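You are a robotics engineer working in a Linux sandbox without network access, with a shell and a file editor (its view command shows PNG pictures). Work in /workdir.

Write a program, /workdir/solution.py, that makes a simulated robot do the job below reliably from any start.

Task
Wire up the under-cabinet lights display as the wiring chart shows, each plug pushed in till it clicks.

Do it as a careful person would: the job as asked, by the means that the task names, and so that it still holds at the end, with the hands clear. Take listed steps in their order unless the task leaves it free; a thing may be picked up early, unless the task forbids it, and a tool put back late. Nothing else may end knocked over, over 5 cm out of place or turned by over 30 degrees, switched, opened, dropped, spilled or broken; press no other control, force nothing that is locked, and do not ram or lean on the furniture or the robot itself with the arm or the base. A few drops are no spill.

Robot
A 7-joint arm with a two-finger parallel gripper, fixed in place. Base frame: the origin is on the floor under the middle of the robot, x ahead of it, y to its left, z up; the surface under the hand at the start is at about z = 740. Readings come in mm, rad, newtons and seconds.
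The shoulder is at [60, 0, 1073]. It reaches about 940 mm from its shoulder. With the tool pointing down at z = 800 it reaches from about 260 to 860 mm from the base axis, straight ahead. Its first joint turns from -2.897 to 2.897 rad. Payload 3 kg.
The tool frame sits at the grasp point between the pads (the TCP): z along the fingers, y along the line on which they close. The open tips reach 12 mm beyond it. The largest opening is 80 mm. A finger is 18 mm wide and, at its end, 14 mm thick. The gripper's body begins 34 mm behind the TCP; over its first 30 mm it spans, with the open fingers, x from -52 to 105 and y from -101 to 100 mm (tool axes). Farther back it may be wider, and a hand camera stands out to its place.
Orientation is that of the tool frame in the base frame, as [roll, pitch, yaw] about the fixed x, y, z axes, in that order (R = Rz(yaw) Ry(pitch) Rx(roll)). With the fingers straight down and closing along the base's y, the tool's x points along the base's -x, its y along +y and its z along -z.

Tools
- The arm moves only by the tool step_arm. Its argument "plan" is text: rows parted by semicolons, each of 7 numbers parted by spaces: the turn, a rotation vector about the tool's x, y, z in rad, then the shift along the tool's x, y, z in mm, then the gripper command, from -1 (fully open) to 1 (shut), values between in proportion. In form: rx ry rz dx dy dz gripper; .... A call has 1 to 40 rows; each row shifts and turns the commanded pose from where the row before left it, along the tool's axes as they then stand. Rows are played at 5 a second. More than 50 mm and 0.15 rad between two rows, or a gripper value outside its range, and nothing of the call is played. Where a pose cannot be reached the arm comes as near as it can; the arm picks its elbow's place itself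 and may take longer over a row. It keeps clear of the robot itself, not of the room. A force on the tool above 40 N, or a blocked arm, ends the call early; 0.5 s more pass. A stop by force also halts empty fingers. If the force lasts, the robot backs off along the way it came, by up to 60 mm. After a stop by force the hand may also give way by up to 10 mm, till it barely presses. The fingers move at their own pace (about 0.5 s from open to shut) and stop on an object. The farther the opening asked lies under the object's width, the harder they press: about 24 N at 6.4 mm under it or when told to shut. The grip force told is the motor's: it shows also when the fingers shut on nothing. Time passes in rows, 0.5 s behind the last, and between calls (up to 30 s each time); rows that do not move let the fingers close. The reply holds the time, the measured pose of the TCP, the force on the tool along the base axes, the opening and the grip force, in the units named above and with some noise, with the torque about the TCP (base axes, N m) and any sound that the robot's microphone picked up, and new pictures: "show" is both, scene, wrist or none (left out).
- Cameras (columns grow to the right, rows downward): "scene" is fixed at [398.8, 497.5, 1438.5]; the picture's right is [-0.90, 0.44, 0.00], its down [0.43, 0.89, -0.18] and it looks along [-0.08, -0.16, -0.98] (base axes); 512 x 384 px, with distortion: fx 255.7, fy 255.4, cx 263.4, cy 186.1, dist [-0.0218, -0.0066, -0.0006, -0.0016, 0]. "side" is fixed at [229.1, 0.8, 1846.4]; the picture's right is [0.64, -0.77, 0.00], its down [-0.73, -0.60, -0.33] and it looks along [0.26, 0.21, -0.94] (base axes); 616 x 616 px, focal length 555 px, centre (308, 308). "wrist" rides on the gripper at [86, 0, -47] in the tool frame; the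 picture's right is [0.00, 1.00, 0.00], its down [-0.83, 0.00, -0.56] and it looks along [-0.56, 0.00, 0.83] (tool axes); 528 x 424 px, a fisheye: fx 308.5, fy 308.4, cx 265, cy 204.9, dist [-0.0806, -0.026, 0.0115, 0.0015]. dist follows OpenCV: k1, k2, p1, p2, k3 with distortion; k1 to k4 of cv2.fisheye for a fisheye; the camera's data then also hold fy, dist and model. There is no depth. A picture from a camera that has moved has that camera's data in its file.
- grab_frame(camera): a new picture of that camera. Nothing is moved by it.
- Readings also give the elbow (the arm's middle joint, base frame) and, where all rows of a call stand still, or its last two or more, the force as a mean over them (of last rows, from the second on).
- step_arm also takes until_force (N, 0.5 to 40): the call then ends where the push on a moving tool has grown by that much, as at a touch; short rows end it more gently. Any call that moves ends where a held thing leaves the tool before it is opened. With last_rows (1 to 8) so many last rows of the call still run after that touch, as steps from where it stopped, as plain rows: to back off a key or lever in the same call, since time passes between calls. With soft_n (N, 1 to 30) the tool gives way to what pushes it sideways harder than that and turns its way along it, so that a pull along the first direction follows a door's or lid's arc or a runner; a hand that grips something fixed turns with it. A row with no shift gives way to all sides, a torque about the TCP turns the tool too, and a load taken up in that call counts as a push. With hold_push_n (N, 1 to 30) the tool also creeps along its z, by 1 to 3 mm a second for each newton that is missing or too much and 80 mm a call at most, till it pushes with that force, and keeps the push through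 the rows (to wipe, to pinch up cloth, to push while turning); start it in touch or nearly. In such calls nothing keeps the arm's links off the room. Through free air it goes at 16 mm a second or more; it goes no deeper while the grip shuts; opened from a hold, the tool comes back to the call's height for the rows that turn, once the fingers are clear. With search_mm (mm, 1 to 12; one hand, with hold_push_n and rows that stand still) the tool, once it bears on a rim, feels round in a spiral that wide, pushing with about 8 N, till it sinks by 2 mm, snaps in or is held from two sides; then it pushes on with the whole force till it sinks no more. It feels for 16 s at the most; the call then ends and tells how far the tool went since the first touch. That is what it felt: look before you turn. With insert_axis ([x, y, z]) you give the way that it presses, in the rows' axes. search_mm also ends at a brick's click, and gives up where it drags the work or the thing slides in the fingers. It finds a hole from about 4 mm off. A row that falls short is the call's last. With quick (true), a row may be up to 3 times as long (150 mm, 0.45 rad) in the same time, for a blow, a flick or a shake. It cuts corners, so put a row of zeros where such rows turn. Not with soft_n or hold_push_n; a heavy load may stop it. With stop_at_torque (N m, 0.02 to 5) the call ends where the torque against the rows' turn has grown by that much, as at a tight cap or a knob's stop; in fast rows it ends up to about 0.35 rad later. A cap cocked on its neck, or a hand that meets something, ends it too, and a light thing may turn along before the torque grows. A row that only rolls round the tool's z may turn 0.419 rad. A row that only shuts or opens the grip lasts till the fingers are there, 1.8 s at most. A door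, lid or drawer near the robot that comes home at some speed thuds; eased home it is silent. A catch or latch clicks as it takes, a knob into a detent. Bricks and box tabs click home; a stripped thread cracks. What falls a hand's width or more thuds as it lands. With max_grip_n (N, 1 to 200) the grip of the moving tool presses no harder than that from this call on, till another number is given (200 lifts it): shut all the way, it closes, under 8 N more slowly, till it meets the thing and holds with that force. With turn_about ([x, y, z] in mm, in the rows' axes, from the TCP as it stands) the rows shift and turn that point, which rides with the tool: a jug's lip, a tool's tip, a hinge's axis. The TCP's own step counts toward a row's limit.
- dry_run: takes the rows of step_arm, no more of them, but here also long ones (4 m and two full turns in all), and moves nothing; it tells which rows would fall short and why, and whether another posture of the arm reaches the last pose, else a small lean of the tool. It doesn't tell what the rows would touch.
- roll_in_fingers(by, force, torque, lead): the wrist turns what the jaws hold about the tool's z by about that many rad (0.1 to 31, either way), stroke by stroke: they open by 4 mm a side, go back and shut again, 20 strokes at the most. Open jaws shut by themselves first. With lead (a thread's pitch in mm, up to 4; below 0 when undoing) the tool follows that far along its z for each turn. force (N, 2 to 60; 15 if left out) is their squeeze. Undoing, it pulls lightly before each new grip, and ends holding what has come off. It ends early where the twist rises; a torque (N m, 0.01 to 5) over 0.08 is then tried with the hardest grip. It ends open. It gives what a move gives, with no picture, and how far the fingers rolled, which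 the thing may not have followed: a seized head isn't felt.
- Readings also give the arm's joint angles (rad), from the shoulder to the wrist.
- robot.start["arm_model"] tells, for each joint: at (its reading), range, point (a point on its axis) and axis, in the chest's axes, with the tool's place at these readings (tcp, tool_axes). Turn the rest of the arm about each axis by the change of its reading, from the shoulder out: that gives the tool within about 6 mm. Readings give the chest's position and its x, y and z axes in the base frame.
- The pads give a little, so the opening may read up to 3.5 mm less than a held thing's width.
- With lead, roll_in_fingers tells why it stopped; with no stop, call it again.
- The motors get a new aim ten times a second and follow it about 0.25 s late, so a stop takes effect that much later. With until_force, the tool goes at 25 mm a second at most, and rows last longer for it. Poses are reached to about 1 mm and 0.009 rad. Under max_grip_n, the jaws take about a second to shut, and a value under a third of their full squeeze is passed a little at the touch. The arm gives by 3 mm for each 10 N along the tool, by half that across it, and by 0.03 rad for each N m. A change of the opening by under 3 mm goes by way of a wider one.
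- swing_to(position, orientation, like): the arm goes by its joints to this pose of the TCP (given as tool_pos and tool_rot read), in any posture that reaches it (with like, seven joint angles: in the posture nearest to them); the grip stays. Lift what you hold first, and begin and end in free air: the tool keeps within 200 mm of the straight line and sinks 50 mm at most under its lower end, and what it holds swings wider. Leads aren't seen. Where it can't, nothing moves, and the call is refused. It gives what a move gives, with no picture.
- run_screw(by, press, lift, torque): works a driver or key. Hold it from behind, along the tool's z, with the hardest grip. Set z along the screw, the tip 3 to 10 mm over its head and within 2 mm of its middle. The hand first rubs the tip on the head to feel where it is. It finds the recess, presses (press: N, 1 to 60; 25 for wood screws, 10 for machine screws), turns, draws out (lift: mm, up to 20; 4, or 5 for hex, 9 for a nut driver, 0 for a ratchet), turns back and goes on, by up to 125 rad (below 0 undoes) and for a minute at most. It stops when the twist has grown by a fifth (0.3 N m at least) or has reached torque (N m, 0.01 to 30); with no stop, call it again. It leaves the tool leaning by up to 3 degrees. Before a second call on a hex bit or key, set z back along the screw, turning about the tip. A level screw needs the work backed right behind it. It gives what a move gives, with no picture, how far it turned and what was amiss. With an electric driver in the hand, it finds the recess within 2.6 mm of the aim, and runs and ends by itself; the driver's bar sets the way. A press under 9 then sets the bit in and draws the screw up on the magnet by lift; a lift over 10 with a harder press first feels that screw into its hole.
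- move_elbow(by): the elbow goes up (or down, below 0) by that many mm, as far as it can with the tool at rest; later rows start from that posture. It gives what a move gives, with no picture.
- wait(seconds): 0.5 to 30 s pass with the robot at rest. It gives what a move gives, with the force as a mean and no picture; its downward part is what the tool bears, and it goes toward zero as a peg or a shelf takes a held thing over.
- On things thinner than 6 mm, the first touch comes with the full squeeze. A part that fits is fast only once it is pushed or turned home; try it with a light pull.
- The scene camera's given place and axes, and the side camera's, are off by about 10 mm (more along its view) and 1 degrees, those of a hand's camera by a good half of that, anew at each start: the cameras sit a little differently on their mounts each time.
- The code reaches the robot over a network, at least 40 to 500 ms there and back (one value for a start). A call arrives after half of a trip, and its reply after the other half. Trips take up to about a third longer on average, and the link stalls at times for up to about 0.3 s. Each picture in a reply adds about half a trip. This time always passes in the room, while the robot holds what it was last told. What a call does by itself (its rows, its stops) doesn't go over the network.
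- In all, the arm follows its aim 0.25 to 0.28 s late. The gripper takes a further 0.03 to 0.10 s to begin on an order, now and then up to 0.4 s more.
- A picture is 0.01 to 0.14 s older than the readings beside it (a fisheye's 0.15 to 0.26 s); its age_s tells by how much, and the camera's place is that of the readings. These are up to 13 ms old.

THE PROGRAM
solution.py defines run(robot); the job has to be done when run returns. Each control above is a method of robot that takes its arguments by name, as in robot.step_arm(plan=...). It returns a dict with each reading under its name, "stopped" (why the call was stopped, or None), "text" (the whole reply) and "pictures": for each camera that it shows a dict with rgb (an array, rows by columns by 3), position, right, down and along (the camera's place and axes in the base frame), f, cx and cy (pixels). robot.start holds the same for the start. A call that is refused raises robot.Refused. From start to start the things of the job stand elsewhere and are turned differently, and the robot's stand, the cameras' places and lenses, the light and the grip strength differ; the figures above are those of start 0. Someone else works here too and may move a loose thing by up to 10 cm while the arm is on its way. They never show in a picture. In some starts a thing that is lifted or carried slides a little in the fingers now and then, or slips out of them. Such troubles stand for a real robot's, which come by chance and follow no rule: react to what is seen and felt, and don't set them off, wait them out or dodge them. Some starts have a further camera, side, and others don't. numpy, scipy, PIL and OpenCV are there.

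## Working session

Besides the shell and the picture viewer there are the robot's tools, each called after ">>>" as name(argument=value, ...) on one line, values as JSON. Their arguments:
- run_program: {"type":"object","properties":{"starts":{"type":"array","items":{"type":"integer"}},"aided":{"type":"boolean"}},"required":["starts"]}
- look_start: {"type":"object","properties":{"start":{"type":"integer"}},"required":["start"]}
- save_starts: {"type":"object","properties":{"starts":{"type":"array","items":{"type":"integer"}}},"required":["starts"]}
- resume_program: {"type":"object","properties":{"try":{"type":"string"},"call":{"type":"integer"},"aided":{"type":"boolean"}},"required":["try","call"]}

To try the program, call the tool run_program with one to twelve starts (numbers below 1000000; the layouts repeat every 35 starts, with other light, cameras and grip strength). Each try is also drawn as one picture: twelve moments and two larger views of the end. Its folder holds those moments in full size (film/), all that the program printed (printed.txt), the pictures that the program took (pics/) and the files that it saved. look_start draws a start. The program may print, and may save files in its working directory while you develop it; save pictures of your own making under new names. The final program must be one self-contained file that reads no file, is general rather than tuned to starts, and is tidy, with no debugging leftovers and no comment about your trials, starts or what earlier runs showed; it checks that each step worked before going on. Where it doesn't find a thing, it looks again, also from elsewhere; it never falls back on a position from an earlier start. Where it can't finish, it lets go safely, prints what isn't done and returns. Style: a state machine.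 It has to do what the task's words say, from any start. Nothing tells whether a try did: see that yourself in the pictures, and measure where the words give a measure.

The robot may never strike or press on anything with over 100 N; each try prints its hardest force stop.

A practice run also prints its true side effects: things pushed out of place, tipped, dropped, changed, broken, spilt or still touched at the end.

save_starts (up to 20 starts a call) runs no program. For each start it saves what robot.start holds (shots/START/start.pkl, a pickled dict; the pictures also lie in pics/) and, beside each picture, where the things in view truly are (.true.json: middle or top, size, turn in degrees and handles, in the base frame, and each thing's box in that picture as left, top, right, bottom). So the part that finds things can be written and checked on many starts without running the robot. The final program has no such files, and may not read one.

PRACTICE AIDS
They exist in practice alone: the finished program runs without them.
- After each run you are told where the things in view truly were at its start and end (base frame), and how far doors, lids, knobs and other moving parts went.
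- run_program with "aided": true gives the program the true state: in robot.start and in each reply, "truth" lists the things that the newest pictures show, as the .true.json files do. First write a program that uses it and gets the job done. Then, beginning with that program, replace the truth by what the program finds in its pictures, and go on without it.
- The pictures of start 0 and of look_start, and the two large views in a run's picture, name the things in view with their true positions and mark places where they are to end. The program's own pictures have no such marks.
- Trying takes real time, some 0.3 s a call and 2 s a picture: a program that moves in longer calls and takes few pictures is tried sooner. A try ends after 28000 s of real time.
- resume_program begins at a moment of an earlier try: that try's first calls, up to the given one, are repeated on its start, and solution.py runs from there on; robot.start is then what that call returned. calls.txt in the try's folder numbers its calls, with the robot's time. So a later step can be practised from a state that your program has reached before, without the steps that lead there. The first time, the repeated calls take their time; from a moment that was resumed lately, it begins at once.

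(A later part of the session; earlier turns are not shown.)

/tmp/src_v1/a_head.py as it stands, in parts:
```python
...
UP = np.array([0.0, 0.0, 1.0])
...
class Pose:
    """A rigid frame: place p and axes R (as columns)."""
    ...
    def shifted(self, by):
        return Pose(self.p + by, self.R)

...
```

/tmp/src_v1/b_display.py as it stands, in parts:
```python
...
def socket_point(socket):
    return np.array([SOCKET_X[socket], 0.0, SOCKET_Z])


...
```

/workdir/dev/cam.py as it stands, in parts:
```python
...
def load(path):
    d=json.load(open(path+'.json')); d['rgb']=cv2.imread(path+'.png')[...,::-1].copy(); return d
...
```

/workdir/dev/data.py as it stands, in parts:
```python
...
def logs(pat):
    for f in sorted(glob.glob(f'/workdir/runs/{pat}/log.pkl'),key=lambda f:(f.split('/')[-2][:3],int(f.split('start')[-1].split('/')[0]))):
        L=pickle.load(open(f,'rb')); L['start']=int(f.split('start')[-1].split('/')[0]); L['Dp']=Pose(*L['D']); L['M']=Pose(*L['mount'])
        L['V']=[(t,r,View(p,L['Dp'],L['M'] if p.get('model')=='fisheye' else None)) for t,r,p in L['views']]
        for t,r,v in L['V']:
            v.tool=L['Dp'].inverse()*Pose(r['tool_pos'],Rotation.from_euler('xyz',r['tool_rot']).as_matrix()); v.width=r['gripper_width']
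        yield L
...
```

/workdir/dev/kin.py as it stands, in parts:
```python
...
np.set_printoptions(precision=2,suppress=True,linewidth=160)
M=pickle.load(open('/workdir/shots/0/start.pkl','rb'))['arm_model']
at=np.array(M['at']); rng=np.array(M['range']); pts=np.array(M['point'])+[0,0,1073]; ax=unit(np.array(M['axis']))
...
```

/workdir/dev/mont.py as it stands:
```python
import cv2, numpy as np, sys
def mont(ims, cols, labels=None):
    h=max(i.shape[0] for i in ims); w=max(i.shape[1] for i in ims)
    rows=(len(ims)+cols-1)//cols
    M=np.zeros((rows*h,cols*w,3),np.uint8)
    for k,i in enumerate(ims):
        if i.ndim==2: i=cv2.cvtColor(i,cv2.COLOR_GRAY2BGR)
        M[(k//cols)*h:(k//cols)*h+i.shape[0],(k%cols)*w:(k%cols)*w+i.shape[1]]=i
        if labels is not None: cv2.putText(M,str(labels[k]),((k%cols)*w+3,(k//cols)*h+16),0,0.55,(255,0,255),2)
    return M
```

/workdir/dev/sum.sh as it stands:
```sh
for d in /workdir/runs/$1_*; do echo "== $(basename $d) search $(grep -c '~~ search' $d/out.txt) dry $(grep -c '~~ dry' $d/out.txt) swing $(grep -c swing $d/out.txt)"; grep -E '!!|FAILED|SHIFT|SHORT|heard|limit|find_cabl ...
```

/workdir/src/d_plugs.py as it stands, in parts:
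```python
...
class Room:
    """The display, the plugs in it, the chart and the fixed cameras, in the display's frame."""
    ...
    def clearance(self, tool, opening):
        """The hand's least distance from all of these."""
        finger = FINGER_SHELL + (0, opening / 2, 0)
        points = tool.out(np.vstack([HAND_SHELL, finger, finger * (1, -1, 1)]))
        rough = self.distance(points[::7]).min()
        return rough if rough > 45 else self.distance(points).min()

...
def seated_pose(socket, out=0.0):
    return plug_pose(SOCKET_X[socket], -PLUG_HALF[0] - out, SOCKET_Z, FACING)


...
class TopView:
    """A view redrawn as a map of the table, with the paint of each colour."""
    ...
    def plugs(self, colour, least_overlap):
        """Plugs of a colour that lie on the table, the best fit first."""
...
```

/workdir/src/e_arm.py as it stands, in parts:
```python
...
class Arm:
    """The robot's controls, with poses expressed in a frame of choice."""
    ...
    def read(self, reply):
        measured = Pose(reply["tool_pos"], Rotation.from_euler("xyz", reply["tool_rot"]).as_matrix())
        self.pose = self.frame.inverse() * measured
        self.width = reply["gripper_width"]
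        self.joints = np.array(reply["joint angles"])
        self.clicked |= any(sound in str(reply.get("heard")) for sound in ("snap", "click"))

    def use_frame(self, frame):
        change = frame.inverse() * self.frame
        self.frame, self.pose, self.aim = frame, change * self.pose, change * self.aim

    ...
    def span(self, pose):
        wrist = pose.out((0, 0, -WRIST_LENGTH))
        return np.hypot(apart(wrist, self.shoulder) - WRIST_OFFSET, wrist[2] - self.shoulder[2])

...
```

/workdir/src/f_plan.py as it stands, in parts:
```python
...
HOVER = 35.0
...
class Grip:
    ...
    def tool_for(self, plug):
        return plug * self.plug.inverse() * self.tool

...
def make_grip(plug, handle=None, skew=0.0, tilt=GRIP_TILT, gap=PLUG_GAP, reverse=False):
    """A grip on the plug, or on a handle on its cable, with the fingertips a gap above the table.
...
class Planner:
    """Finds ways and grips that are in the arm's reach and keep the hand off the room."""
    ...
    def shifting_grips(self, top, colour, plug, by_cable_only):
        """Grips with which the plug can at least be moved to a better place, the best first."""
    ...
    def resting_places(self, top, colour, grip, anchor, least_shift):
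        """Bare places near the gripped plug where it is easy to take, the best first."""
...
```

>>> run_program(starts=[1,5,8,13,0,2,3,6,9,10], aided=true)

```text
start 1: the program ran to its end; ended at 719 s after 394 calls; force stops 0; side effects: none; picture: runs/014_start1/film.png
truly, at the start (base frame, mm): black lead middle [180.0, 619.0, 743.0]; black plug middle [268.0, 555.0, 746.0], turned -145.0 degrees; black plug middle [209.0, 514.0, 746.0], turned -145.0 degrees; green lead middle [315.0, 705.0, 743.0]; green plug middle [374.0, 614.0, 746.0], turned -166.0 degrees; green plug middle [305.0, 597.0, 746.0], turned -166.0 degrees; red lead middle [861.0, 123.0, 743.0]; red plug middle [786.0, 202.0, 746.0], turned 24.0 degrees; red plug middle [852.0, 232.0, 746.0], turned 24.0 degrees; yellow lead middle [159.0, 516.0, 743.0]; yellow plug middle [250.0, 448.0, 746.0], turned -153.0 degrees; yellow plug middle [186.0, 415.0, 746.0], turned -153.0 degrees; blue lead middle [728.0, -4.0, 743.0]; blue plug middle [619.0, 7.0, 746.0], turned 65.0 degrees; blue plug middle [650.0, 72.0, 746.0], turned 65.0 degrees
truly, at the end (base frame, mm): black lead middle [300.0, 359.0, 763.0]; black plug middle [347.0, 453.0, 785.0], turned -45.0 degrees; black plug middle [392.0, 408.0, 785.0], turned -45.0 degrees; green lead middle [377.0, 282.0, 763.0]; green plug middle [427.0, 373.0, 785.0], turned -45.0 degrees; green plug middle [465.0, 335.0, 785.0], turned -45.0 degrees; red lead middle [514.0, 167.0, 762.0]; red plug middle [497.0, 303.0, 785.0], turned -45.0 degrees; red plug middle [650.0, 150.0, 785.0], turned -45.0 degrees; yellow lead middle [506.0, 156.0, 761.0]; yellow plug middle [529.0, 271.0, 784.0], turned -45.0 degrees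; yellow plug middle [603.0, 196.0, 784.0], turned -45.0 degrees; blue lead middle [565.0, 109.0, 762.0]; blue plug middle [561.0, 239.0, 785.0], turned -45.0 degrees; blue plug middle [697.0, 103.0, 785.0], turned -45.0 degrees; wiring chart middle [627.0, 494.0, 873.0], turned -50.0 degrees

start 5: the program ran to its end; ended at 791 s after 570 calls; force stops 0; side effects: none; picture: runs/014_start5/film.png
truly, at the start (base frame, mm): black lead middle [255.0, 227.0, 743.0]; black plug middle [339.0, 158.0, 746.0], turned -149.0 degrees; black plug middle [277.0, 121.0, 746.0], turned -149.0 degrees; green lead middle [555.0, 310.0, 743.0]; green plug middle [592.0, 208.0, 746.0], turned -179.0 degrees; green plug middle [520.0, 207.0, 746.0], turned -179.0 degrees; red lead middle [492.0, -556.0, 743.0]; red plug middle [429.0, -467.0, 746.0], turned 16.0 degrees; red plug middle [498.0, -447.0, 746.0], turned 16.0 degrees; yellow lead middle [271.0, 330.0, 744.0]; yellow plug middle [322.0, 234.0, 746.0], turned -172.0 degrees; yellow plug middle [251.0, 222.0, 747.0], turned -171.0 degrees; blue lead middle [361.0, -495.0, 743.0]; blue plug middle [321.0, -394.0, 746.0], turned 2.0 degrees; blue plug middle [392.0, -391.0, 746.0], turned 2.0 degrees; wiring chart middle [645.0, -176.0, 873.0], turned -81.0 degrees
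truly, at the end (base frame, mm): black lead middle [315.0, 141.0, 764.0]; black plug middle [416.0, 175.0, 785.0], turned -90.0 degrees; black plug middle [416.0, 112.0, 785.0], turned -90.0 degrees; green lead middle [287.0, 68.0, 752.0]; green plug middle [416.0, 62.0, 785.0], turned -91.0 degrees; green plug middle [311.0, -38.0, 746.0], turned -136.0 degrees; red lead middle [331.0, -146.0, 762.0]; red plug middle [416.0, -37.0, 785.0], turned -89.0 degrees; red plug middle [416.0, -254.0, 785.0], turned -90.0 degrees; yellow lead middle [329.0, -134.0, 766.0]; yellow plug middle [416.0, -188.0, 785.0], turned -90.0 degrees; yellow plug middle [416.0, -82.0, 785.0], turned -90.0 degrees; blue lead middle [326.0, -223.0, 763.0]; blue plug middle [416.0, -127.0, 785.0], turned -90.0 degrees; blue plug middle [416.0, -320.0, 785.0], turned -90.0 degrees; wiring chart middle [645.0, -176.0, 873.0], turned -81.0 degrees

start 8: the program ran to its end; ended at 752 s after 394 calls; force stops 0; side effects: none; picture: runs/014_start8/film.png
truly, at the start (base frame, mm): black lead middle [394.0, 347.0, 743.0]; black plug middle [421.0, 241.0, 746.0], turned 175.0 degrees; black plug middle [349.0, 247.0, 746.0], turned 175.0 degrees; green lead middle [601.0, 270.0, 743.0]; green plug middle [655.0, 175.0, 746.0], turned -170.0 degrees; green plug middle [584.0, 162.0, 746.0], turned -170.0 degrees; red lead middle [561.0, -580.0, 743.0]; red plug middle [514.0, -482.0, 746.0], turned 6.0 degrees; red plug middle [586.0, -474.0, 746.0], turned 6.0 degrees; yellow lead middle [319.0, 190.0, 743.0]; yellow plug middle [340.0, 76.0, 746.0], turned 156.0 degrees; yellow plug middle [274.0, 105.0, 746.0], turned 156.0 degrees; blue lead middle [370.0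, -569.0, 743.0]; blue plug middle [304.0, -482.0, 746.0], turned 18.0 degrees; blue plug middle [372.0, -460.0, 746.0], turned 18.0 degrees
truly, at the end (base frame, mm): black lead middle [316.0, 91.0, 763.0]; black plug middle [416.0, 125.0, 785.0], turned -89.0 degrees; black plug middle [416.0, 62.0, 785.0], turned -90.0 degrees; green lead middle [316.0, -18.0, 763.0]; green plug middle [416.0, 11.0, 785.0], turned -89.0 degrees; green plug middle [416.0, -42.0, 785.0], turned -90.0 degrees; red lead middle [332.0, -197.0, 760.0]; red plug middle [416.0, -87.0, 785.0], turned -90.0 degrees; red plug middle [416.0, -304.0, 784.0], turned -90.0 degrees; yellow lead middle [322.0, -207.0, 762.0]; yellow plug middle [415.0, -132.0, 784.0], turned -90.0 degrees; yellow plug middle [416.0, -238.0, 785.0], turned -90.0 degrees; blue lead middle [327.0, -274.0, 762.0]; blue plug middle [416.0, -177.0, 785.0], turned -90.0 degrees; blue plug middle [416.0, -370.0, 785.0], turned -90.0 degrees; wiring chart middle [711.0, -126.0, 873.0], turned -74.0 degrees

start 13: the program ran to its end; ended at 692 s after 393 calls; force stops 0; side effects: none; picture: runs/014_start13/film.png
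truly, at the start (base frame, mm): black lead middle [401.0, 343.0, 744.0]; black plug middle [440.0, 241.0, 746.0], turned -178.0 degrees; black plug middle [368.0, 239.0, 746.0], turned -178.0 degrees; green lead middle [439.0, 353.0, 743.0]; green plug middle [480.0, 252.0, 746.0], turned -177.0 degrees; green plug middle [408.0, 249.0, 746.0], turned -177.0 degrees; red lead middle [551.0, -584.0, 743.0]; red plug middle [464.0, -518.0, 746.0], turned 34.0 degrees; red plug middle [524.0, -478.0, 746.0], turned 34.0 degrees; yellow lead middle [342.0, 158.0, 743.0]; yellow plug middle [394.0, 62.0, 746.0], turned -171.0 degrees; yellow plug middle [322.0, 51.0, 746.0], turned -171.0 degrees; blue lead middle [354.0, -566.0, 743.0]; blue plug middle [293.0, -476.0, 746.0], turned 15.0 degrees; blue plug middle [362.0, -457.0, 746.0], turned 15.0 degrees; wiring chart middle [643.0, -106.0, 873.0], turned -98.0 degrees
truly, at the end (base frame, mm): black lead middle [316.0, 91.0, 763.0]; black plug middle [416.0, 125.0, 785.0], turned -90.0 degrees; black plug middle [416.0, 61.0, 785.0], turned -90.0 degrees; green lead middle [316.0, -18.0, 763.0]; green plug middle [416.0, 11.0, 785.0], turned -90.0 degrees; green plug middle [416.0, -42.0, 785.0], turned -90.0 degrees; red lead middle [332.0, -197.0, 761.0]; red plug middle [416.0, -87.0, 785.0], turned -90.0 degrees; red plug middle [416.0, -304.0, 785.0], turned -90.0 degrees; yellow lead middle [317.0, -186.0, 762.0]; yellow plug middle [416.0, -132.0, 785.0], turned -90.0 degrees; yellow plug middle [416.0, -238.0, 785.0], turned -90.0 degrees; blue lead middle [327.0, -273.0, 762.0]; blue plug middle [416.0, -177.0, 785.0], turned -90.0 degrees; blue plug middle [416.0, -370.0, 785.0], turned -90.0 degrees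; wiring chart middle [643.0, -106.0, 873.0], turned -98.0 degrees

start 0: the program ran to its end; ended at 555 s after 375 calls; force stops 0; side effects: none; picture: runs/014_start0/film.png
truly, at the start (base frame, mm): black lead middle [69.0, 594.0, 743.0]; black plug middle [176.0, 573.0, 746.0], turned -120.0 degrees; black plug middle [140.0, 511.0, 746.0], turned -120.0 degrees; green lead middle [307.0, 720.0, 743.0]; green plug middle [401.0, 664.0, 746.0], turned -140.0 degrees; green plug middle [346.0, 618.0, 746.0], turned -140.0 degrees; red lead middle [805.0, -30.0, 743.0]; red plug middle [705.0, 14.0, 746.0], turned 47.0 degrees; red plug middle [755.0, 67.0, 746.0], turned 47.0 degrees; yellow lead middle [146.0, 433.0, 743.0]; yellow plug middle [233.0, 366.0, 746.0], turned -147.0 degrees; yellow plug middle [172.0, 327.0, 746.0], turned -147.0 degrees; blue lead middle [612.0, -15.0, 743.0]; blue plug middle [512.0, 27.0, 746.0], turned 48.0 degrees; blue plug middle [560.0, 80.0, 746.0], turned 48.0 degrees
truly, at the end (base frame, mm): black lead middle [229.0, 359.0, 763.0]; black plug middle [276.0, 453.0, 785.0], turned -45.0 degrees; black plug middle [321.0, 408.0, 785.0], turned -45.0 degrees; green lead middle [307.0, 281.0, 762.0]; green plug middle [356.0, 373.0, 785.0], turned -45.0 degrees; green plug middle [394.0, 335.0, 785.0], turned -45.0 degrees; red lead middle [444.0, 166.0, 761.0]; red plug middle [426.0, 303.0, 785.0], turned -45.0 degrees; red plug middle [580.0, 150.0, 785.0], turned -45.0 degrees; yellow lead middle [427.0, 163.0, 762.0]; yellow plug middle [458.0, 271.0, 784.0], turned -45.0 degrees; yellow plug middle [533.0, 196.0, 785.0], turned -45.0 degrees; blue lead middle [494.0, 108.0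, 763.0]; blue plug middle [490.0, 239.0, 785.0], turned -45.0 degrees; blue plug middle [626.0, 103.0, 785.0], turned -45.0 degrees; wiring chart middle [613.0, 520.0, 873.0], turned -46.0 degrees

start 2: the program ran to its end; ended at 522 s after 357 calls; force stops 0; side effects: none; picture: runs/014_start2/film.png
truly, at the start (base frame, mm): black lead middle [70.0, 636.0, 743.0]; black plug middle [160.0, 575.0, 746.0], turned -143.0 degrees; black plug middle [102.0, 532.0, 746.0], turned -143.0 degrees; green lead middle [126.0, 734.0, 743.0]; green plug middle [229.0, 698.0, 746.0], turned -129.0 degrees; green plug middle [184.0, 642.0, 746.0], turned -129.0 degrees; red lead middle [808.0, 49.0, 743.0]; red plug middle [742.0, 136.0, 746.0], turned 18.0 degrees; red plug middle [811.0, 158.0, 746.0], turned 18.0 degrees; yellow lead middle [133.0, 460.0, 743.0]; yellow plug middle [234.0, 413.0, 746.0], turned -137.0 degrees; yellow plug middle [182.0, 364.0, 746.0], turned -137.0 degrees; blue lead middle [697.0, 6.0, 743.0]; blue plug middle [590.0, 26.0, 746.0], turned 60.0 degrees; blue plug middle [626.0, 88.0, 746.0], turned 60.0 degrees; wiring chart middle [541.0, 554.0, 873.0], turned -43.0 degrees
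truly, at the end (base frame, mm): black lead middle [194.0, 394.0, 762.0]; black plug middle [241.0, 488.0, 785.0], turned -45.0 degrees; black plug middle [286.0, 443.0, 784.0], turned -45.0 degrees; green lead middle [270.0, 317.0, 761.0]; green plug middle [321.0, 408.0, 784.0], turned -46.0 degrees; green plug middle [359.0, 370.0, 784.0], turned -45.0 degrees; red lead middle [408.0, 202.0, 761.0]; red plug middle [391.0, 338.0, 785.0], turned -45.0 degrees; red plug middle [544.0, 185.0, 784.0], turned -45.0 degrees; yellow lead middle [395.0, 195.0, 762.0]; yellow plug middle [423.0, 307.0, 785.0], turned -45.0 degrees; yellow plug middle [497.0, 231.0, 784.0], turned -45.0 degrees; blue lead middle [459.0, 144.0, 762.0]; blue plug middle [454.0, 275.0, 784.0], turned -45.0 degrees; blue plug middle [591.0, 139.0, 785.0], turned -46.0 degrees; wiring chart middle [541.0, 554.0, 873.0], turned -43.0 degrees

start 3: the program ran to its end; ended at 544 s after 363 calls; force stops 0; side effects: none; picture: runs/014_start3/film.png
truly, at the start (base frame, mm): black lead middle [90.0, 700.0, 743.0]; black plug middle [190.0, 654.0, 746.0], turned -134.0 degrees; black plug middle [139.0, 603.0, 747.0], turned -134.0 degrees; green lead middle [283.0, 744.0, 743.0]; green plug middle [391.0, 759.0, 746.0], turned -101.0 degrees; green plug middle [377.0, 688.0, 746.0], turned -101.0 degrees; red lead middle [824.0, 154.0, 743.0]; red plug middle [718.0, 178.0, 746.0], turned 58.0 degrees; red plug middle [756.0, 239.0, 746.0], turned 58.0 degrees; yellow lead middle [151.0, 594.0, 743.0]; yellow plug middle [219.0, 509.0, 746.0], turned -160.0 degrees; yellow plug middle [152.0, 485.0, 746.0], turned -160.0 degrees; blue lead middle [583.0, 128.0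, 743.0]; blue plug middle [474.0, 129.0, 746.0], turned 70.0 degrees; blue plug middle [498.0, 197.0, 746.0], turned 70.0 degrees
truly, at the end (base frame, mm): black lead middle [194.0, 465.0, 763.0]; black plug middle [241.0, 559.0, 785.0], turned -45.0 degrees; black plug middle [286.0, 514.0, 785.0], turned -45.0 degrees; green lead middle [272.0, 387.0, 763.0]; green plug middle [321.0, 479.0, 785.0], turned -45.0 degrees; green plug middle [359.0, 441.0, 785.0], turned -45.0 degrees; red lead middle [409.0, 273.0, 759.0]; red plug middle [391.0, 409.0, 785.0], turned -45.0 degrees; red plug middle [544.0, 255.0, 784.0], turned -45.0 degrees; yellow lead middle [391.0, 270.0, 762.0]; yellow plug middle [423.0, 377.0, 785.0], turned -45.0 degrees; yellow plug middle [498.0, 302.0, 785.0], turned -45.0 degrees; blue lead middle [459.0, 214.0, 762.0]; blue plug middle [455.0, 345.0, 785.0], turned -45.0 degrees; blue plug middle [591.0, 209.0, 785.0], turned -45.0 degrees; wiring chart middle [691.0, 518.0, 873.0], turned -45.0 degrees

start 6: the program ran to its end; ended at 588 s after 388 calls; force stops 0; side effects: none; picture: runs/014_start6/film.png
truly, at the start (base frame, mm): black lead middle [219.0, 745.0, 747.0]; black plug middle [284.0, 656.0, 748.0], turned -163.0 degrees; black plug middle [209.0, 635.0, 747.0], turned -163.0 degrees; green lead middle [185.0, 730.0, 743.0]; green plug middle [288.0, 699.0, 746.0], turned -128.0 degrees; green plug middle [248.0, 638.0, 746.0], turned -130.0 degrees; red lead middle [845.0, 83.0, 743.0]; red plug middle [743.0, 122.0, 746.0], turned 50.0 degrees; red plug middle [789.0, 177.0, 746.0], turned 50.0 degrees; yellow lead middle [152.0, 483.0, 743.0]; yellow plug middle [245.0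, 427.0, 746.0], turned -140.0 degrees; yellow plug middle [190.0, 381.0, 746.0], turned -140.0 degrees; blue lead middle [674.0, -9.0, 743.0]; blue plug middle [567.0, 13.0, 746.0], turned 59.0 degrees; blue plug middle [604.0, 75.0, 746.0], turned 59.0 degrees
truly, at the end (base frame, mm): black lead middle [229.0, 430.0, 763.0]; black plug middle [276.0, 523.0, 786.0], turned -45.0 degrees; black plug middle [321.0, 479.0, 784.0], turned -45.0 degrees; green lead middle [313.0, 355.0, 764.0]; green plug middle [394.0, 406.0, 785.0], turned -45.0 degrees; green plug middle [357.0, 443.0, 785.0], turned -45.0 degrees; red lead middle [444.0, 237.0, 762.0]; red plug middle [426.0, 374.0, 785.0], turned -45.0 degrees; red plug middle [580.0, 220.0, 785.0], turned -45.0 degrees; yellow lead middle [428.0, 233.0, 762.0]; yellow plug middle [458.0, 342.0, 785.0], turned -45.0 degrees; yellow plug middle [533.0, 267.0, 785.0], turned -45.0 degrees; blue lead middle [494.0, 179.0, 763.0]; blue plug middle [490.0, 310.0, 785.0], turned -45.0 degrees; blue plug middle [626.0, 174.0, 785.0], turned -45.0 degrees; wiring chart middle [682.0, 504.0, 873.0], turned -57.0 degrees

start 9: the program ran to its end; ended at 621 s after 388 calls; force stops 0; side effects: none; picture: runs/014_start9/film.png
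truly, at the start (base frame, mm): black lead middle [420.0, 227.0, 743.0]; black plug middle [387.0, 123.0, 746.0], turned 143.0 degrees; black plug middle [329.0, 166.0, 746.0], turned 143.0 degrees; green lead middle [611.0, 346.0, 743.0]; green plug middle [630.0, 238.0, 746.0], turned 171.0 degrees; green plug middle [559.0, 250.0, 746.0], turned 171.0 degrees; red lead middle [656.0, -516.0, 743.0]; red plug middle [574.0, -444.0, 746.0], turned 30.0 degrees; red plug middle [636.0, -408.0, 746.0], turned 30.0 degrees; yellow lead middle [332.0, 364.0, 743.0]; yellow plug middle [356.0, 257.0, 746.0], turned 173.0 degrees; yellow plug middle [285.0, 266.0, 746.0], turned 173.0 degrees; blue lead middle [447.0, -480.0, 743.0]; blue plug middle [379.0, -395.0, 746.0], turned 19.0 degrees; blue plug middle [447.0, -371.0, 746.0], turned 19.0 degrees
truly, at the end (base frame, mm): black lead middle [366.0, 141.0, 762.0]; black plug middle [466.0, 175.0, 785.0], turned -90.0 degrees; black plug middle [465.0, 111.0, 784.0], turned -89.0 degrees; green lead middle [366.0, 37.0, 762.0]; green plug middle [465.0, 62.0, 784.0], turned -90.0 degrees; green plug middle [466.0, 8.0, 785.0], turned -90.0 degrees; red lead middle [381.0, -146.0, 761.0]; red plug middle [466.0, -37.0, 785.0], turned -90.0 degrees; red plug middle [465.0, -254.0, 784.0], turned -90.0 degrees; yellow lead middle [367.0, -136.0, 762.0]; yellow plug middle [466.0, -82.0, 785.0], turned -90.0 degrees; yellow plug middle [466.0, -188.0, 784.0], turned -90.0 degrees; blue lead middle [377.0, -223.0, 761.0]; blue plug middle [466.0, -127.0, 785.0], turned -90.0 degrees; blue plug middle [466.0, -320.0, 785.0], turned -90.0 degrees; wiring chart middle [712.0, -133.0, 873.0], turned -95.0 degrees

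start 10: the program ran to its end; ended at 594 s after 378 calls; force stops 0; side effects: none; picture: runs/014_start10/film.png
truly, at the start (base frame, mm): black lead middle [136.0, 468.0, 743.0]; black plug middle [233.0, 420.0, 746.0], turned -138.0 degrees; black plug middle [182.0, 368.0, 746.0], turned -135.0 degrees; green lead middle [123.0, 659.0, 743.0]; green plug middle [216.0, 601.0, 746.0], turned -141.0 degrees; green plug middle [160.0, 556.0, 746.0], turned -141.0 degrees; red lead middle [806.0, 1.0, 743.0]; red plug middle [705.0, 41.0, 746.0], turned 49.0 degrees; red plug middle [752.0, 95.0, 746.0], turned 49.0 degrees; yellow lead middle [72.0, 527.0, 744.0]; yellow plug middle [141.0, 443.0, 747.0], turned -158.0 degrees; yellow plug middle [77.0, 418.0, 746.0], turned -160.0 degrees; blue lead middle [723.0, -82.0, 743.0]; blue plug middle [623.0, -40.0, 746.0], turned 48.0 degrees; blue plug middle [671.0, 13.0, 746.0], turned 48.0 degrees
truly, at the end (base frame, mm): black lead middle [230.0, 359.0, 763.0]; black plug middle [276.0, 453.0, 785.0], turned -45.0 degrees; black plug middle [321.0, 408.0, 785.0], turned -45.0 degrees; green lead middle [307.0, 282.0, 763.0]; green plug middle [357.0, 373.0, 785.0], turned -45.0 degrees; green plug middle [394.0, 335.0, 785.0], turned -45.0 degrees; red lead middle [443.0, 167.0, 762.0]; red plug middle [426.0, 303.0, 785.0], turned -45.0 degrees; red plug middle [579.0, 150.0, 785.0], turned -46.0 degrees; yellow lead middle [427.0, 163.0, 763.0]; yellow plug middle [458.0, 271.0, 785.0], turned -45.0 degrees; yellow plug middle [533.0, 196.0, 785.0], turned -45.0 degrees; blue lead middle [494.0, 109.0, 763.0]; blue plug middle [490.0, 239.0, 785.0], turned -45.0 degrees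; blue plug middle [626.0, 103.0, 785.0], turned -45.0 degrees; wiring chart middle [651.0, 389.0, 873.0], turned -52.0 degrees
```

```bash
cd /workdir && bash dev/sum.sh 014 150
```

```text
== 014_start0 search 0 dry 0 swing 2
== 014_start1 search 0 dry 0 swing 2
83 v17 choose_shift [1s] skew 0.30 tilt 0.30 z 15.0 cost 8.3 SHIFT th 4.0 at [642.3 71.2 15. ] to (592.6 66.5 6.3|156 -0)
== 014_start10 search 2 dry 0 swing 1
== 014_start13 search 0 dry 0 swing 2
== 014_start2 search 3 dry 0 swing 1
== 014_start3 search 1 dry 0 swing 2
== 014_start5 search 2 dry 0 swing 1
426 v47 choose_shift FAILED green at (166.4 -118.7 164.3|-90 28) 79.9 ['(113.6 -13.6 44.6|89 1)', '(212.6 -119.5 5.6|47 0)'] [ 1. -0.5 -1.1 2.8 -0.4 1
!! CHOOSE_SHIFT: found no grip on the green lead
440 v49 choose_shift FAILED green at (166.3 -119.8 164.1|-90 29) 79.9 ['(113.6 -13.6 44.6|89 1)', '(212.6 -119.5 5.6|47 0)'] [ 1. -0.5 -1.1 2.8 -0.4 1
!! CHOOSE_SHIFT: found no grip on the green lead
455 v51 choose_shift FAILED green at (167.1 -117.7 165.0|-90 29) 79.9 ['(113.6 -13.6 44.6|89 1)', '(212.6 -119.5 5.6|47 0)'] [ 1. -0.5 -1.1 2.8 -0.4 1
!! CHOOSE_SHIFT: found no grip on the green lead
469 v53 choose_shift FAILED green at (166.6 -118.2 162.9|-90 28) 79.9 ['(113.6 -13.6 44.6|89 1)', '(212.6 -119.5 5.6|47 0)'] [ 1. -0.5 -1. 2.8 -0.4 1.
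!! CHOOSE_SHIFT: found no grip on the green lead
503 v58 choose_shift [1s] skew 0.00 tilt 0.30 z 15.0 cost 5.8 SHIFT th 4.0 at [ -28.7 -195.7 15. ] to (-41.2 -82.2 6.5|69 -0)
581 v71 choose_shift [1s] skew 0.00 tilt -0.00 z 12.9 cost 2.4 SHIFT th 4.0 at [ -38.5 -135.1 12.9] to (-57.0 -129.7 6.5|49 0)
690 v80 choose_shift FAILED green at (162.8 -115.6 162.4|-90 28) 79.8 ['(113.6 -13.6 44.6|89 1)', '(213.6 -118.5 5.6|44 0)'] [-0.5 -0.3 0.6 2.8 0.2 1.
!! CHOOSE_SHIFT: found no grip on the green lead
701 v82 choose_shift FAILED green at (164.1 -117.5 162.9|-90 28) 79.8 ['(113.6 -13.6 44.6|89 1)', '(213.6 -118.5 5.6|44 0)'] [-0.5 -0.3 0.6 2.8 0.2 1.
!! CHOOSE_SHIFT: found no grip on the green lead
712 v84 choose_shift FAILED green at (162.8 -117.2 161.4|-90 29) 79.8 ['(113.6 -13.6 44.6|89 1)', '(213.6 -118.5 5.6|44 0)'] [-0.5 -0.3 0.6 2.8 0.2 1.
!! CHOOSE_SHIFT: found no grip on the green lead
723 v86 choose_shift FAILED green at (164.0 -115.2 163.0|-90 28) 79.8 ['(113.6 -13.6 44.6|89 1)', '(213.6 -118.5 5.6|44 0)'] [-0.5 -0.3 0.6 2.8 0.2 1.
!! CHOOSE_SHIFT: found no grip on the green lead
735 v88 choose_shift FAILED green at (164.5 -115.6 163.1|-90 28) 79.8 ['(113.6 -13.6 44.6|89 1)', '(213.6 -118.5 5.6|44 0)'] [-0.5 -0.3 0.6 2.8 0.2 1.
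!! CHOOSE_SHIFT: found no grip on the green lead
746 v90 choose_shift FAILED green at (164.3 -114.6 162.6|-90 28) 79.8 ['(113.6 -13.6 44.6|89 1)', '(213.6 -118.5 5.6|44 0)'] [-0.6 -0.3 0.6 2.8 0.2 1.
!! CHOOSE_SHIFT: found no grip on the green lead
757 v92 choose_shift FAILED green at (163.7 -115.3 161.9|-90 28) 79.8 ['(113.6 -13.6 44.6|89 1)', '(213.6 -118.5 5.6|44 0)'] [-0.6 -0.3 0.6 2.8 0.2 1.
!! CHOOSE_SHIFT: found no grip on the green lead
769 v94 choose_shift FAILED green at (163.1 -116.6 161.5|-90 28) 79.8 ['(113.6 -13.6 44.6|89 1)', '(213.6 -118.5 5.6|44 0)'] [-0.6 -0.3 0.7 2.8 0.2 1.
!! CHOOSE_SHIFT: found no grip on the green lead
!! Not done: still to be plugged in are 1 of the green lead's plugs.
== 014_start6 search 2 dry 0 swing 2
== 014_start8 search 3 dry 0 swing 4
408 v41 choose_shift [1s] skew -0.30 tilt -0.30 z 16.7 cost 5.8 SHIFT th 13.0 at [ 181.8 -136.3 16.7] to (327.4 -137.2 6.5|125 -0)
== 014_start9 search 2 dry 0 swing 2
```

```bash
cd /workdir && grep -n -A40 'find_plug.*green' runs/014_start5/out.txt | cut -c1-210 | head -70
```

```text
45:363 v43 find_plug [3s] green->5 (-31.8 162.0 6.4|0 0) None {'red'} CHOOSE_GRIP err (-0.7 0.3 -0.7|1 -0)
46-370 v43 choose_grip [0s] skew 0.00 tilt 0.04 z 15.0 cost 1.3
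47-378 v44 take [0s] w 11.8 inhand (-0.4 0.3 0.2|-0 1) q [ 0.8  0.6 -0.4  2.1  0.3  0.5  1.7]
48-397 v44 bring_lead [0s] 
49-402 v44 carry [0s] w 11.8 inhand (-0.1 -0.4 0.7|-1 1) q [ 2.3 -0.3 -2.4  2.8 -1.1  0.2  1. ]
50-408 v44 push_in [0s] ['(113.6 -13.6 44.6|89 1)', '(212.6 -119.5 5.6|47 0)']
51:420 v46 find_plug [1s] green->2 (213.0 -120.3 6.4|47 0) (1, np.float64(209.0)) {'red'} CHOOSE_GRIP err (0.3 0.9 -0.7|-0 -0)
52-420 v46 choose_grip [0s] 
53-426 v47 choose_shift FAILED green at (166.4 -118.7 164.3|-90 28) 79.9 ['(113.6 -13.6 44.6|89 1)', '(212.6 -119.5 5.6|47 0)'] [ 1.  -0.5 -1.1  2.8 -0.4  1.2  0.4]
54-!! CHOOSE_SHIFT: found no grip on the green lead
55-431 v47 recover [0s] 
56:434 v48 find_plug [1s] green->3 (212.8 -120.3 6.4|47 0) None {'red'} CHOOSE_GRIP err (0.4 0.7 -0.7|-0 -0)
57-434 v48 choose_grip [0s] 
58-440 v49 choose_shift FAILED green at (166.3 -119.8 164.1|-90 29) 79.9 ['(113.6 -13.6 44.6|89 1)', '(212.6 -119.5 5.6|47 0)'] [ 1.  -0.5 -1.1  2.8 -0.4  1.2  0.4]
59-!! CHOOSE_SHIFT: found no grip on the green lead
60-446 v49 recover [0s] 
61:449 v50 find_plug [1s] green->3 (212.8 -120.3 6.4|47 0) None {'red'} CHOOSE_GRIP err (0.4 0.6 -0.7|-0 -0)
62-449 v50 choose_grip [0s] 
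63-455 v51 choose_shift FAILED green at (167.1 -117.7 165.0|-90 29) 79.9 ['(113.6 -13.6 44.6|89 1)', '(212.6 -119.5 5.6|47 0)'] [ 1.  -0.5 -1.1  2.8 -0.4  1.2  0.4]
64-!! CHOOSE_SHIFT: found no grip on the green lead
65-460 v51 recover [0s] 
66:463 v52 find_plug [1s] green->3 (212.9 -120.2 6.4|47 0) None {'red'} CHOOSE_GRIP err (0.2 0.7 -0.7|-0 -0)
67-463 v52 choose_grip [0s] 
68-469 v53 choose_shift FAILED green at (166.6 -118.2 162.9|-90 28) 79.9 ['(113.6 -13.6 44.6|89 1)', '(212.6 -119.5 5.6|47 0)'] [ 1.  -0.5 -1.   2.8 -0.4  1.2  0.4]
69-!! CHOOSE_SHIFT: found no grip on the green lead
70-474 v53 recover [0s] 
71-478 v54 look_at_sockets [4s] [(0, 1, 155, 12.7), (1, -1, -51, 1.0)]
72-492 v57 find_plug [4s] black->3 (53.6 -152.5 6.5|28 -0) None  CHOOSE_GRIP err (1.3 0.3 -0.9|1 0)
73-492 v57 choose_grip [0s] 
74-503 v58 choose_shift [1s] skew 0.00 tilt 0.30 z 15.0 cost 5.8 SHIFT th 4.0 at [ -28.7 -195.7   15. ] to (-41.2 -82.2 6.5|69 -0)
75-509 v58 take [0s] w 2.3 inhand (1.3 0.3 -0.9|-0 0) q [-1.  -0.5  2.3  2.9  0.9  0.3  1.6]
76-518 v58 shift [0s] 
77-572 v70 find_plug [9s] black->1 (-9.3 -102.2 6.5|49 0) (-1, np.float64(-51.0))  CHOOSE_GRIP err (0.3 -1.0 -0.8|-4 -0)
78-572 v70 choose_grip [0s] 
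79-581 v71 choose_shift [1s] skew 0.00 tilt -0.00 z 12.9 cost 2.4 SHIFT th 4.0 at [ -38.5 -135.1   12.9] to (-57.0 -129.7 6.5|49 0)
80-588 v71 take [0s] w 1.8 inhand (0.3 -1.0 -0.8|-4 -0) q [-1.4 -0.5  2.5  2.7  1.5  0.3  0.4]
81-596 v71 shift [0s] 
82-604 v72 find_plug [1s] black->1 (-54.3 -128.3 6.4|47 0) (-1, np.float64(-51.0))  CHOOSE_GRIP err (0.4 0.5 -0.7|-1 -0)
83-610 v72 choose_grip [0s] skew 0.20 tilt 0.12 z 18.0 cost 2.5
84-618 v73 take [0s] w 12.2 inhand (2.0 0.2 0.6|-0 -0) q [-1.4 -0.2  2.4  2.9  0.5  0.1  1.1]
85-632 v73 bring_lead [0s] 
86-635 v73 carry [0s] w 12.1 inhand (2.1 -0.2 1.0|0 -0) q [-0.1  0.2  0.2  2.8 -1.2  0.1  1.3]
87-641 v73 push_in [0s] ['(-48.4 -127.7 5.6|138 0)', '(63.6 -13.6 44.6|90 0)']
88-649 v75 find_plug [1s] black->1 (-49.5 -128.0 6.5|138 0) (-1, np.float64(-51.0))  CHOOSE_GRIP err (-0.6 -0.9 -0.8|-0 -0)
89-655 v75 choose_grip [0s] skew 0.00 tilt 0.04 z 15.0 cost 0.4
90-663 v76 take [0s] w 12.2 inhand (-0.4 0.1 0.5|1 1) q [ 0.2  0.2  0.3  2.9 -0.7  0.1  0.5]
91-670 v76 carry [0s] w 12.2 inhand (-0.7 0.4 0.6|-0 1) q [-0.1  0.2  0.4  2.8 -0.7  0.2  1. ]
92-676 v76 push_in [0s] ['(0.6 -13.6 44.6|90 1)', '(63.6 -13.6 44.6|90 0)']
93:687 v79 find_plug [1s] green->0 (214.5 -119.5 6.4|44 0) None {'red'} CHOOSE_GRIP err (-0.0 1.3 -0.7|0 -0)
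94-687 v79 choose_grip [0s] 
95-690 v80 choose_shift FAILED green at (162.8 -115.6 162.4|-90 28) 79.8 ['(113.6 -13.6 44.6|89 1)', '(213.6 -118.5 5.6|44 0)'] [-0.5 -0.3  0.6  2.8  0.2  1.1 -0.1]
96-!! CHOOSE_SHIFT: found no grip on the green lead
97-695 v80 recover [0s] 
98:698 v81 find_plug [0s] green->3 (214.4 -119.5 6.4|44 0) None {'red'} CHOOSE_GRIP err (0.1 1.3 -0.7|0 -0)
99-698 v81 choose_grip [0s] 
100-701 v82 choose_shift FAILED green at (164.1 -117.5 162.9|-90 28) 79.8 ['(113.6 -13.6 44.6|89 1)', '(213.6 -118.5 5.6|44 0)'] [-0.5 -0.3  0.6  2.8  0.2  1.1 -0.1]
101-!! CHOOSE_SHIFT: found no grip on the green lead
102-706 v82 recover [0s] 
103:709 v83 find_plug [0s] green->3 (214.5 -119.8 6.4|44 0) None {'red'} CHOOSE_GRIP err (0.2 1.5 -0.7|0 -0)
104-709 v83 choose_grip [0s] 
105-712 v84 choose_shift FAILED green at (162.8 -117.2 161.4|-90 29) 79.8 ['(113.6 -13.6 44.6|89 1)', '(213.6 -118.5 5.6|44 0)'] [-0.5 -0.3  0.6  2.8  0.2  1.1 -0.1]
106-!! CHOOSE_SHIFT: found no grip on the green lead
107-717 v84 recover [0s] 
108:720 v85 find_plug [0s] green->3 (214.4 -119.6 6.4|44 0) None {'red'} CHOOSE_GRIP err (0.1 1.3 -0.7|0 -0)
109-720 v85 choose_grip [0s] 
110-723 v86 choose_shift FAILED green at (164.0 -115.2 163.0|-90 28) 79.8 ['(113.6 -13.6 44.6|89 1)', '(213.6 -118.5 5.6|44 0)'] [-0.5 -0.3  0.6  2.8  0.2  1.1 -0.1]
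111-!! CHOOSE_SHIFT: found no grip on the green lead
112-728 v86 recover [0s] 
113:731 v87 find_plug [1s] green->3 (214.5 -119.7 6.4|44 0) None {'red'} CHOOSE_GRIP err (0.1 1.5 -0.7|0 -0)
114-731 v87 choose_grip [0s] 
```

```bash
cd /workdir && cat dev/v.py dev/data.py && sed -n 38,45p runs/014_start5/out.txt | cut -c1-200 && python3 dev/v.py 2 014_start5:46,47,41,57
```

```text
import sys; sys.path.insert(0,'/workdir/dev')
from data import *
# v.py cols run:i,j,tk ...   (t = top view)
ims=[];lab=[]
for a in sys.argv[2:]:
    run,idx=a.split(':'); L=next(logs(run)); room=Room([]); room.chart=Pose(*L['chart'])
    for i in idx.split(','):
        k=int(i.lstrip('t')); v=L['V'][k][2]
        if i[0]=='t':
            room.filled=L['filled'][k]; top=TopView(v,room); rgb,_=v.sample(top.points); im=cv2.resize(bgr(rgb*(0.55+0.45*top.table[...,None]))[::-1],(424,424))
        else: im=bgr(v.rgb)[::-1,::-1]
        im=np.ascontiguousarray(im); ims.append(cv2.copyMakeBorder(im,0,max(0,424-im.shape[0]),0,max(0,528-im.shape[1]),0)[:424,:528]); lab.append(run[9:]+':'+i)
cv2.imwrite('/workdir/v/a.png',mont(ims,int(sys.argv[1]),lab))
import sys,pickle,glob,time; sys.path.insert(0,'/workdir/dev')
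import numpy as np
np.set_printoptions(precision=2,suppress=True,linewidth=170)
for _f in sorted(glob.glob('/workdir/src/*.py')): exec(compile(open(_f).read(),_f,'exec'))
from mont import mont
from cam import truth
def logs(pat):
    for f in sorted(glob.glob(f'/workdir/runs/{pat}/log.pkl'),key=lambda f:(f.split('/')[-2][:3],int(f.split('start')[-1].split('/')[0]))):
        L=pickle.load(open(f,'rb')); L['start']=int(f.split('start')[-1].split('/')[0]); L['Dp']=Pose(*L['D']); L['M']=Pose(*L['mount'])
        L['V']=[(t,r,View(p,L['Dp'],L['M'] if p.get('model')=='fisheye' else None)) for t,r,p in L['views']]
        for t,r,v in L['V']:
            v.tool=L['Dp'].inverse()*Pose(r['tool_pos'],Rotation.from_euler('xyz',r['tool_rot']).as_matrix()); v.width=r['gripper_width']
        yield L
def bgr(v): return np.clip(v[...,::-1],0,255).astype(np.uint8).copy()
304 v35 push_in [0s] ['(363.6 -13.5 44.6|90 0)', '(555.6 -114.4 5.6|32 0)']
312 v37 find_plug [1s] yellow->7 (556.6 -114.8 6.5|32 -0) (1, np.float64(579.0))  CHOOSE_GRIP err (-0.6 0.8 -0.8|-0 0)
317 v37 choose_grip [0s] skew 0.37 tilt 0.12 z 15.6 cost 1.5
324 v38 take [0s] w 11.7 inhand (1.7 0.1 -0.4|-0 -0) q [-0.4  0.4 -0.5  2.5  0.9  0.2 -1.1]
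333 v38 carry [0s] w 11.7 inhand (2.2 -0.1 0.2|-1 -1) q [-0.1  0.2  0.1  2.8  1.1 -0.  -1.1]
339 v38 push_in [0s] ['(363.6 -13.5 44.6|90 0)', '(257.6 -13.5 44.6|90 -1)']
347 v40 look_at_sockets [5s] [(2, 1, 209, 12.6), (2, -1, -121, 10.8)]
363 v43 find_plug [3s] green->5 (-31.8 162.0 6.4|0 0) None {'red'} CHOOSE_GRIP err (-0.7 0.3 -0.7|1 -0)
```

View /workdir/v/a.png

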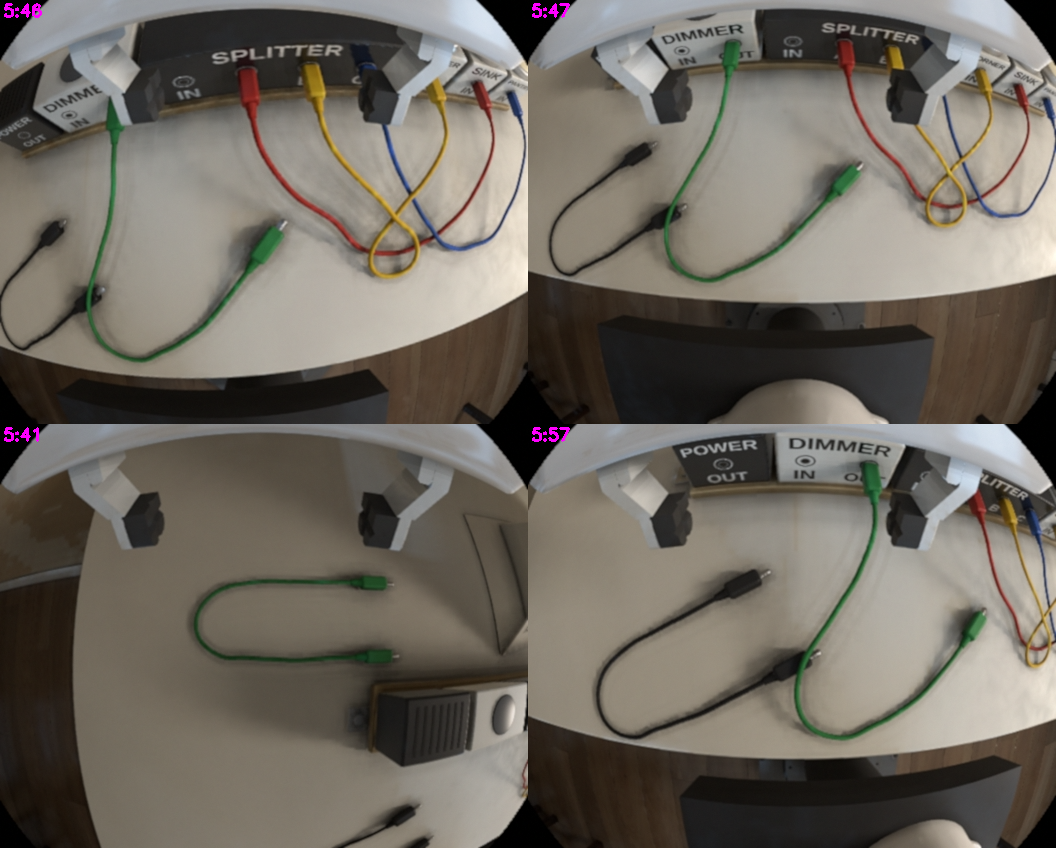

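```bash
cd /workdir && cat dev/kin.py && python3 - <<'E'
import sys; sys.path.insert(0,'dev')
from data import *
s=pickle.load(open('shots/5/start.pkl','rb'))
m=s['arm_model']
print({k:(v if k!='joints' else '') for k,v in m.items()})
for j in m['joints']: print(j)
L=next(logs('014_start5'))
class R: start=s
arm=Arm(R); arm.use_frame(L['Dp']); room=Room([np.array([0,0,2000.])]); room.chart=Pose(*L['chart']); room.filled=L['filled'][47]
pl=Planner(arm,room); print(arm.shoulder)
top=TopView(L['V'][46][2],room); plug=top.plugs('green',.68)[0]
for tilt in (-0.3,-0.2,-0.16,-0.1,0.04):
  for skew in (0,0.37,0.55):
    g=make_grip(plug,None,skew,tilt); print(tilt,skew,round(arm.span(g.tool)),round(arm.span(g.tool.shifted(HOVER*UP))),round(room.clearance(g.tool_for(seated_pose(3)),13),1))
top=TopView(L['V'][47][2],room)
gs=pl.shifting_grips(top,'green',plug,False); print(len(gs))
for g in gs[:4]: print(g.cost,g.tool.p,len(list(pl.resting_places(top,'green',g,socket_point(2),25))))
E
```

```text
import pickle,numpy as np
exec(open('/workdir/src/a_head.py').read())
np.set_printoptions(precision=2,suppress=True,linewidth=160)
M=pickle.load(open('/workdir/shots/0/start.pkl','rb'))['arm_model']
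at=np.array(M['at']); rng=np.array(M['range']); pts=np.array(M['point'])+[0,0,1073]; ax=unit(np.array(M['axis']))
T0=Pose(np.array(M['tcp'])+[0,0,1073],Rotation.from_matrix(np.array(M['tool_axes']).T).as_matrix())
def fk(q):
    T=Pose()
    for i in range(7):
        R=turn(ax[i]*(q[i]-at[i])); T=T*Pose(pts[i]-R@pts[i],R)
    return T*T0
def ik(T,q0):
    def e(x):
        q=np.r_[x[:2],0,x[2:]]; D=T.inverse()*fk(q); return np.r_[D.p,200*Rotation.from_matrix(D.R).as_rotvec()]
    s=least_squares(e,np.delete(q0,2)); return np.r_[s.x[:2],0,s.x[2:]],s.cost
if __name__=='__main__':
    for z in (755,793,860):
      for r in (200,250,300,350,450,700,780,810):
        print(z,r,*[ (ik(hand((60+r,0,z),0,t),np.array([0,.4,0,2.4,0,.4,0]))[0][[1,3,5]]) for t in (0,.2)])
    for s in (5,13):
        L=pickle.load(open(f'/workdir/runs/006_start{s}/log.pkl','rb'))
        for t,r,p in L['views'][:11]: print(t,r['joint angles'],r['t'])
    L=pickle.load(open(f'/workdir/runs/006_start3/log.pkl','rb')); print(L['views'][11][1]['text'][-300:])
{'at': [0.26564, -0.59446, 0.01047, 2.65552, 0.00663, 1.08071, 0.27122], 'range': [[-2.86234, 2.86234], [-1.72788, 1.72788], [-2.86234, 2.86234], [0.10472, 3.03687], [-2.86234, 2.86234], [-0.57596, 3.12414], [-3.64774, 2.07694]], 'point': [[60.0, 0.0, 0.0], [60.0, 0.0, 0.0], [-110.8, -46.5, 261.8], [-45.0, -27.7, 308.0], [318.6, 74.0, 200.0], [318.6, 74.0, 200.0], [403.4, 97.6, 92.9]], 'axis': [[0.0, 0.0, 1.0], [-0.2626, 0.9649, 0.0], [-0.5404, -0.147, 0.8285], [-0.271, 0.9626, -0.0059], [0.8499, 0.2364, -0.4709], [-0.268, 0.9634, 0.0], [-0.0003, -0.0001, -1.0]], 'slides': [False, False, False, False, False, False, False], 'tcp': [403.3, 97.6, -7.1], 'tool_axes': [[-1.0, 0.0, 0.0003], [0.0, 1.0, -0.0001], [-0.0003, -0.0001, -1.0]]}Traceback (most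 recent call last):
  File "<stdin>", line 6, in <module>
KeyError: 'joints'
```

```bash
cd /workdir && cat >> dev/data.py <<'E'
def setup(L,k):
    class R: start=pickle.load(open('/workdir/shots/5/start.pkl','rb'))
    arm=Arm(R); arm.use_frame(L['Dp']); room=Room([np.array([0,0,2000.])]); room.chart=Pose(*L['chart']); room.filled=set(L['filled'][k]); arm.aim=arm.pose=L['V'][k][2].tool
    return arm,room,Planner(arm,room),TopView(L['V'][k][2],room)
E
python3 - <<'E'
import sys; sys.path.insert(0,'dev')
from data import *
L=next(logs('014_start5'))
arm,room,pl,top=setup(L,46); print(arm.shoulder)
plug=top.plugs('green',.68)[0]
for tilt in (-0.3,-0.2,-0.1,0.04):
  for skew in (0,0.37,0.55):
    g=make_grip(plug,None,skew,tilt); print(tilt,skew,round(arm.span(g.tool)),round(arm.span(g.tool.shifted(HOVER*UP))),[round(room.clearance(g.tool_for(seated_pose(s)),13),1) for s in (0,3,)])
top=TopView(L['V'][47][2],room)
gs=pl.shifting_grips(top,'green',plug,False); print(len(gs))
for g in gs[:4]: print(g.cost,g.tool.p,len(list(pl.resting_places(top,'green',g,socket_point(2),25))))
# joint 4 vs span in logs
rows=[]
for L in logs('014_start[58]'):
    arm,room,pl,top=setup(L,20)
    for st,n,k,r in L['calls']:
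        arm.read(r); rows.append((arm.span(arm.pose),*arm.joints))
rows=np.array(rows); rows=rows[np.argsort(rows[:,0])]; print(rows[:200:10])
E
```

```text
[ 175.71 -369.56  332.65]
-0.3 0 248 233 [np.float64(-3.9), np.float64(-3.9)]
-0.3 0.37 254 240 [np.float64(-3.9), np.float64(-3.9)]
-0.3 0.55 256 241 [np.float64(-3.9), np.float64(-3.9)]
-0.2 0 229 214 [np.float64(-1.6), np.float64(-1.6)]
-0.2 0.37 234 219 [np.float64(-1.6), np.float64(-1.6)]
-0.2 0.55 235 220 [np.float64(-1.6), np.float64(-1.6)]
-0.1 0 212 196 [np.float64(1.4), np.float64(1.4)]
-0.1 0.37 214 199 [np.float64(1.4), np.float64(1.4)]
-0.1 0.55 215 199 [np.float64(1.4), np.float64(1.4)]
0.04 0 191 173 [np.float64(5.9), np.float64(5.9)]
0.04 0.37 190 172 [np.float64(5.9), np.float64(5.9)]
0.04 0.55 190 171 [np.float64(5.9), np.float64(5.9)]
45
2.4503550904291695 [ 213.84 -119.45   16.72] 0
2.649998887483229 [ 213.05 -118.92   16.72] 0
4.051994520280898 [ 212.29 -118.66   16.72] 0
4.100720578763829 [ 188.87 -146.38   15.83] 0
[[206.07   0.79   0.12   0.1    2.98   0.92   0.02  -1.69]
 [221.9    0.3    0.38   0.61   2.85   1.32  -0.19  -2.11]
 [228.93  -0.65   0.22   0.3    2.92  -1.05   0.36   0.08]
 [235.66  -0.73   0.28   0.21   2.8    1.4    0.06  -2.53]
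 [241.57  -1.26  -0.29   2.29   2.84   1.13   0.24   0.69]
 [242.96   0.25   0.03  -0.4    2.92   0.39   0.08  -0.54]
 [245.65  -0.24   0.03   0.04   2.92   0.2    0.07  -0.41]
 [248.33  -1.07   0.05   0.55   2.94  -0.03   0.35  -0.49]
 [249.42   2.18   0.61  -1.33   2.84   1.13   0.7   -0.24]
 [250.94  -1.4   -0.23   2.39   2.9    0.46   0.08   1.1 ]
 [253.68   2.3   -0.27  -2.37   2.81  -1.08   0.2    0.99]
 [255.74   2.37  -0.26  -2.44   2.81  -1.05   0.19   0.97]
 [257.39  -2.     0.85   1.22   2.73  -1.62   0.68   0.65]
 [258.92  -0.02   0.21  -0.02   2.8    0.95   0.01  -0.98]
 [261.2   -0.85   0.22   0.09   2.8   -1.09   0.36  -0.3 ]
 [262.94   0.99  -0.53  -1.05   2.81  -0.43   1.19   0.4 ]
 [264.26  -0.51  -0.33   0.59   2.83   0.2    1.11  -0.13]
 [265.07  -0.55  -0.34   0.63   2.82   0.22   1.11  -0.14]
 [266.68   0.08  -0.41  -0.32   2.88  -0.16   0.31  -0.09]
 [270.89   1.57   0.55  -1.1    2.72   1.33   0.47  -0.74]]
```

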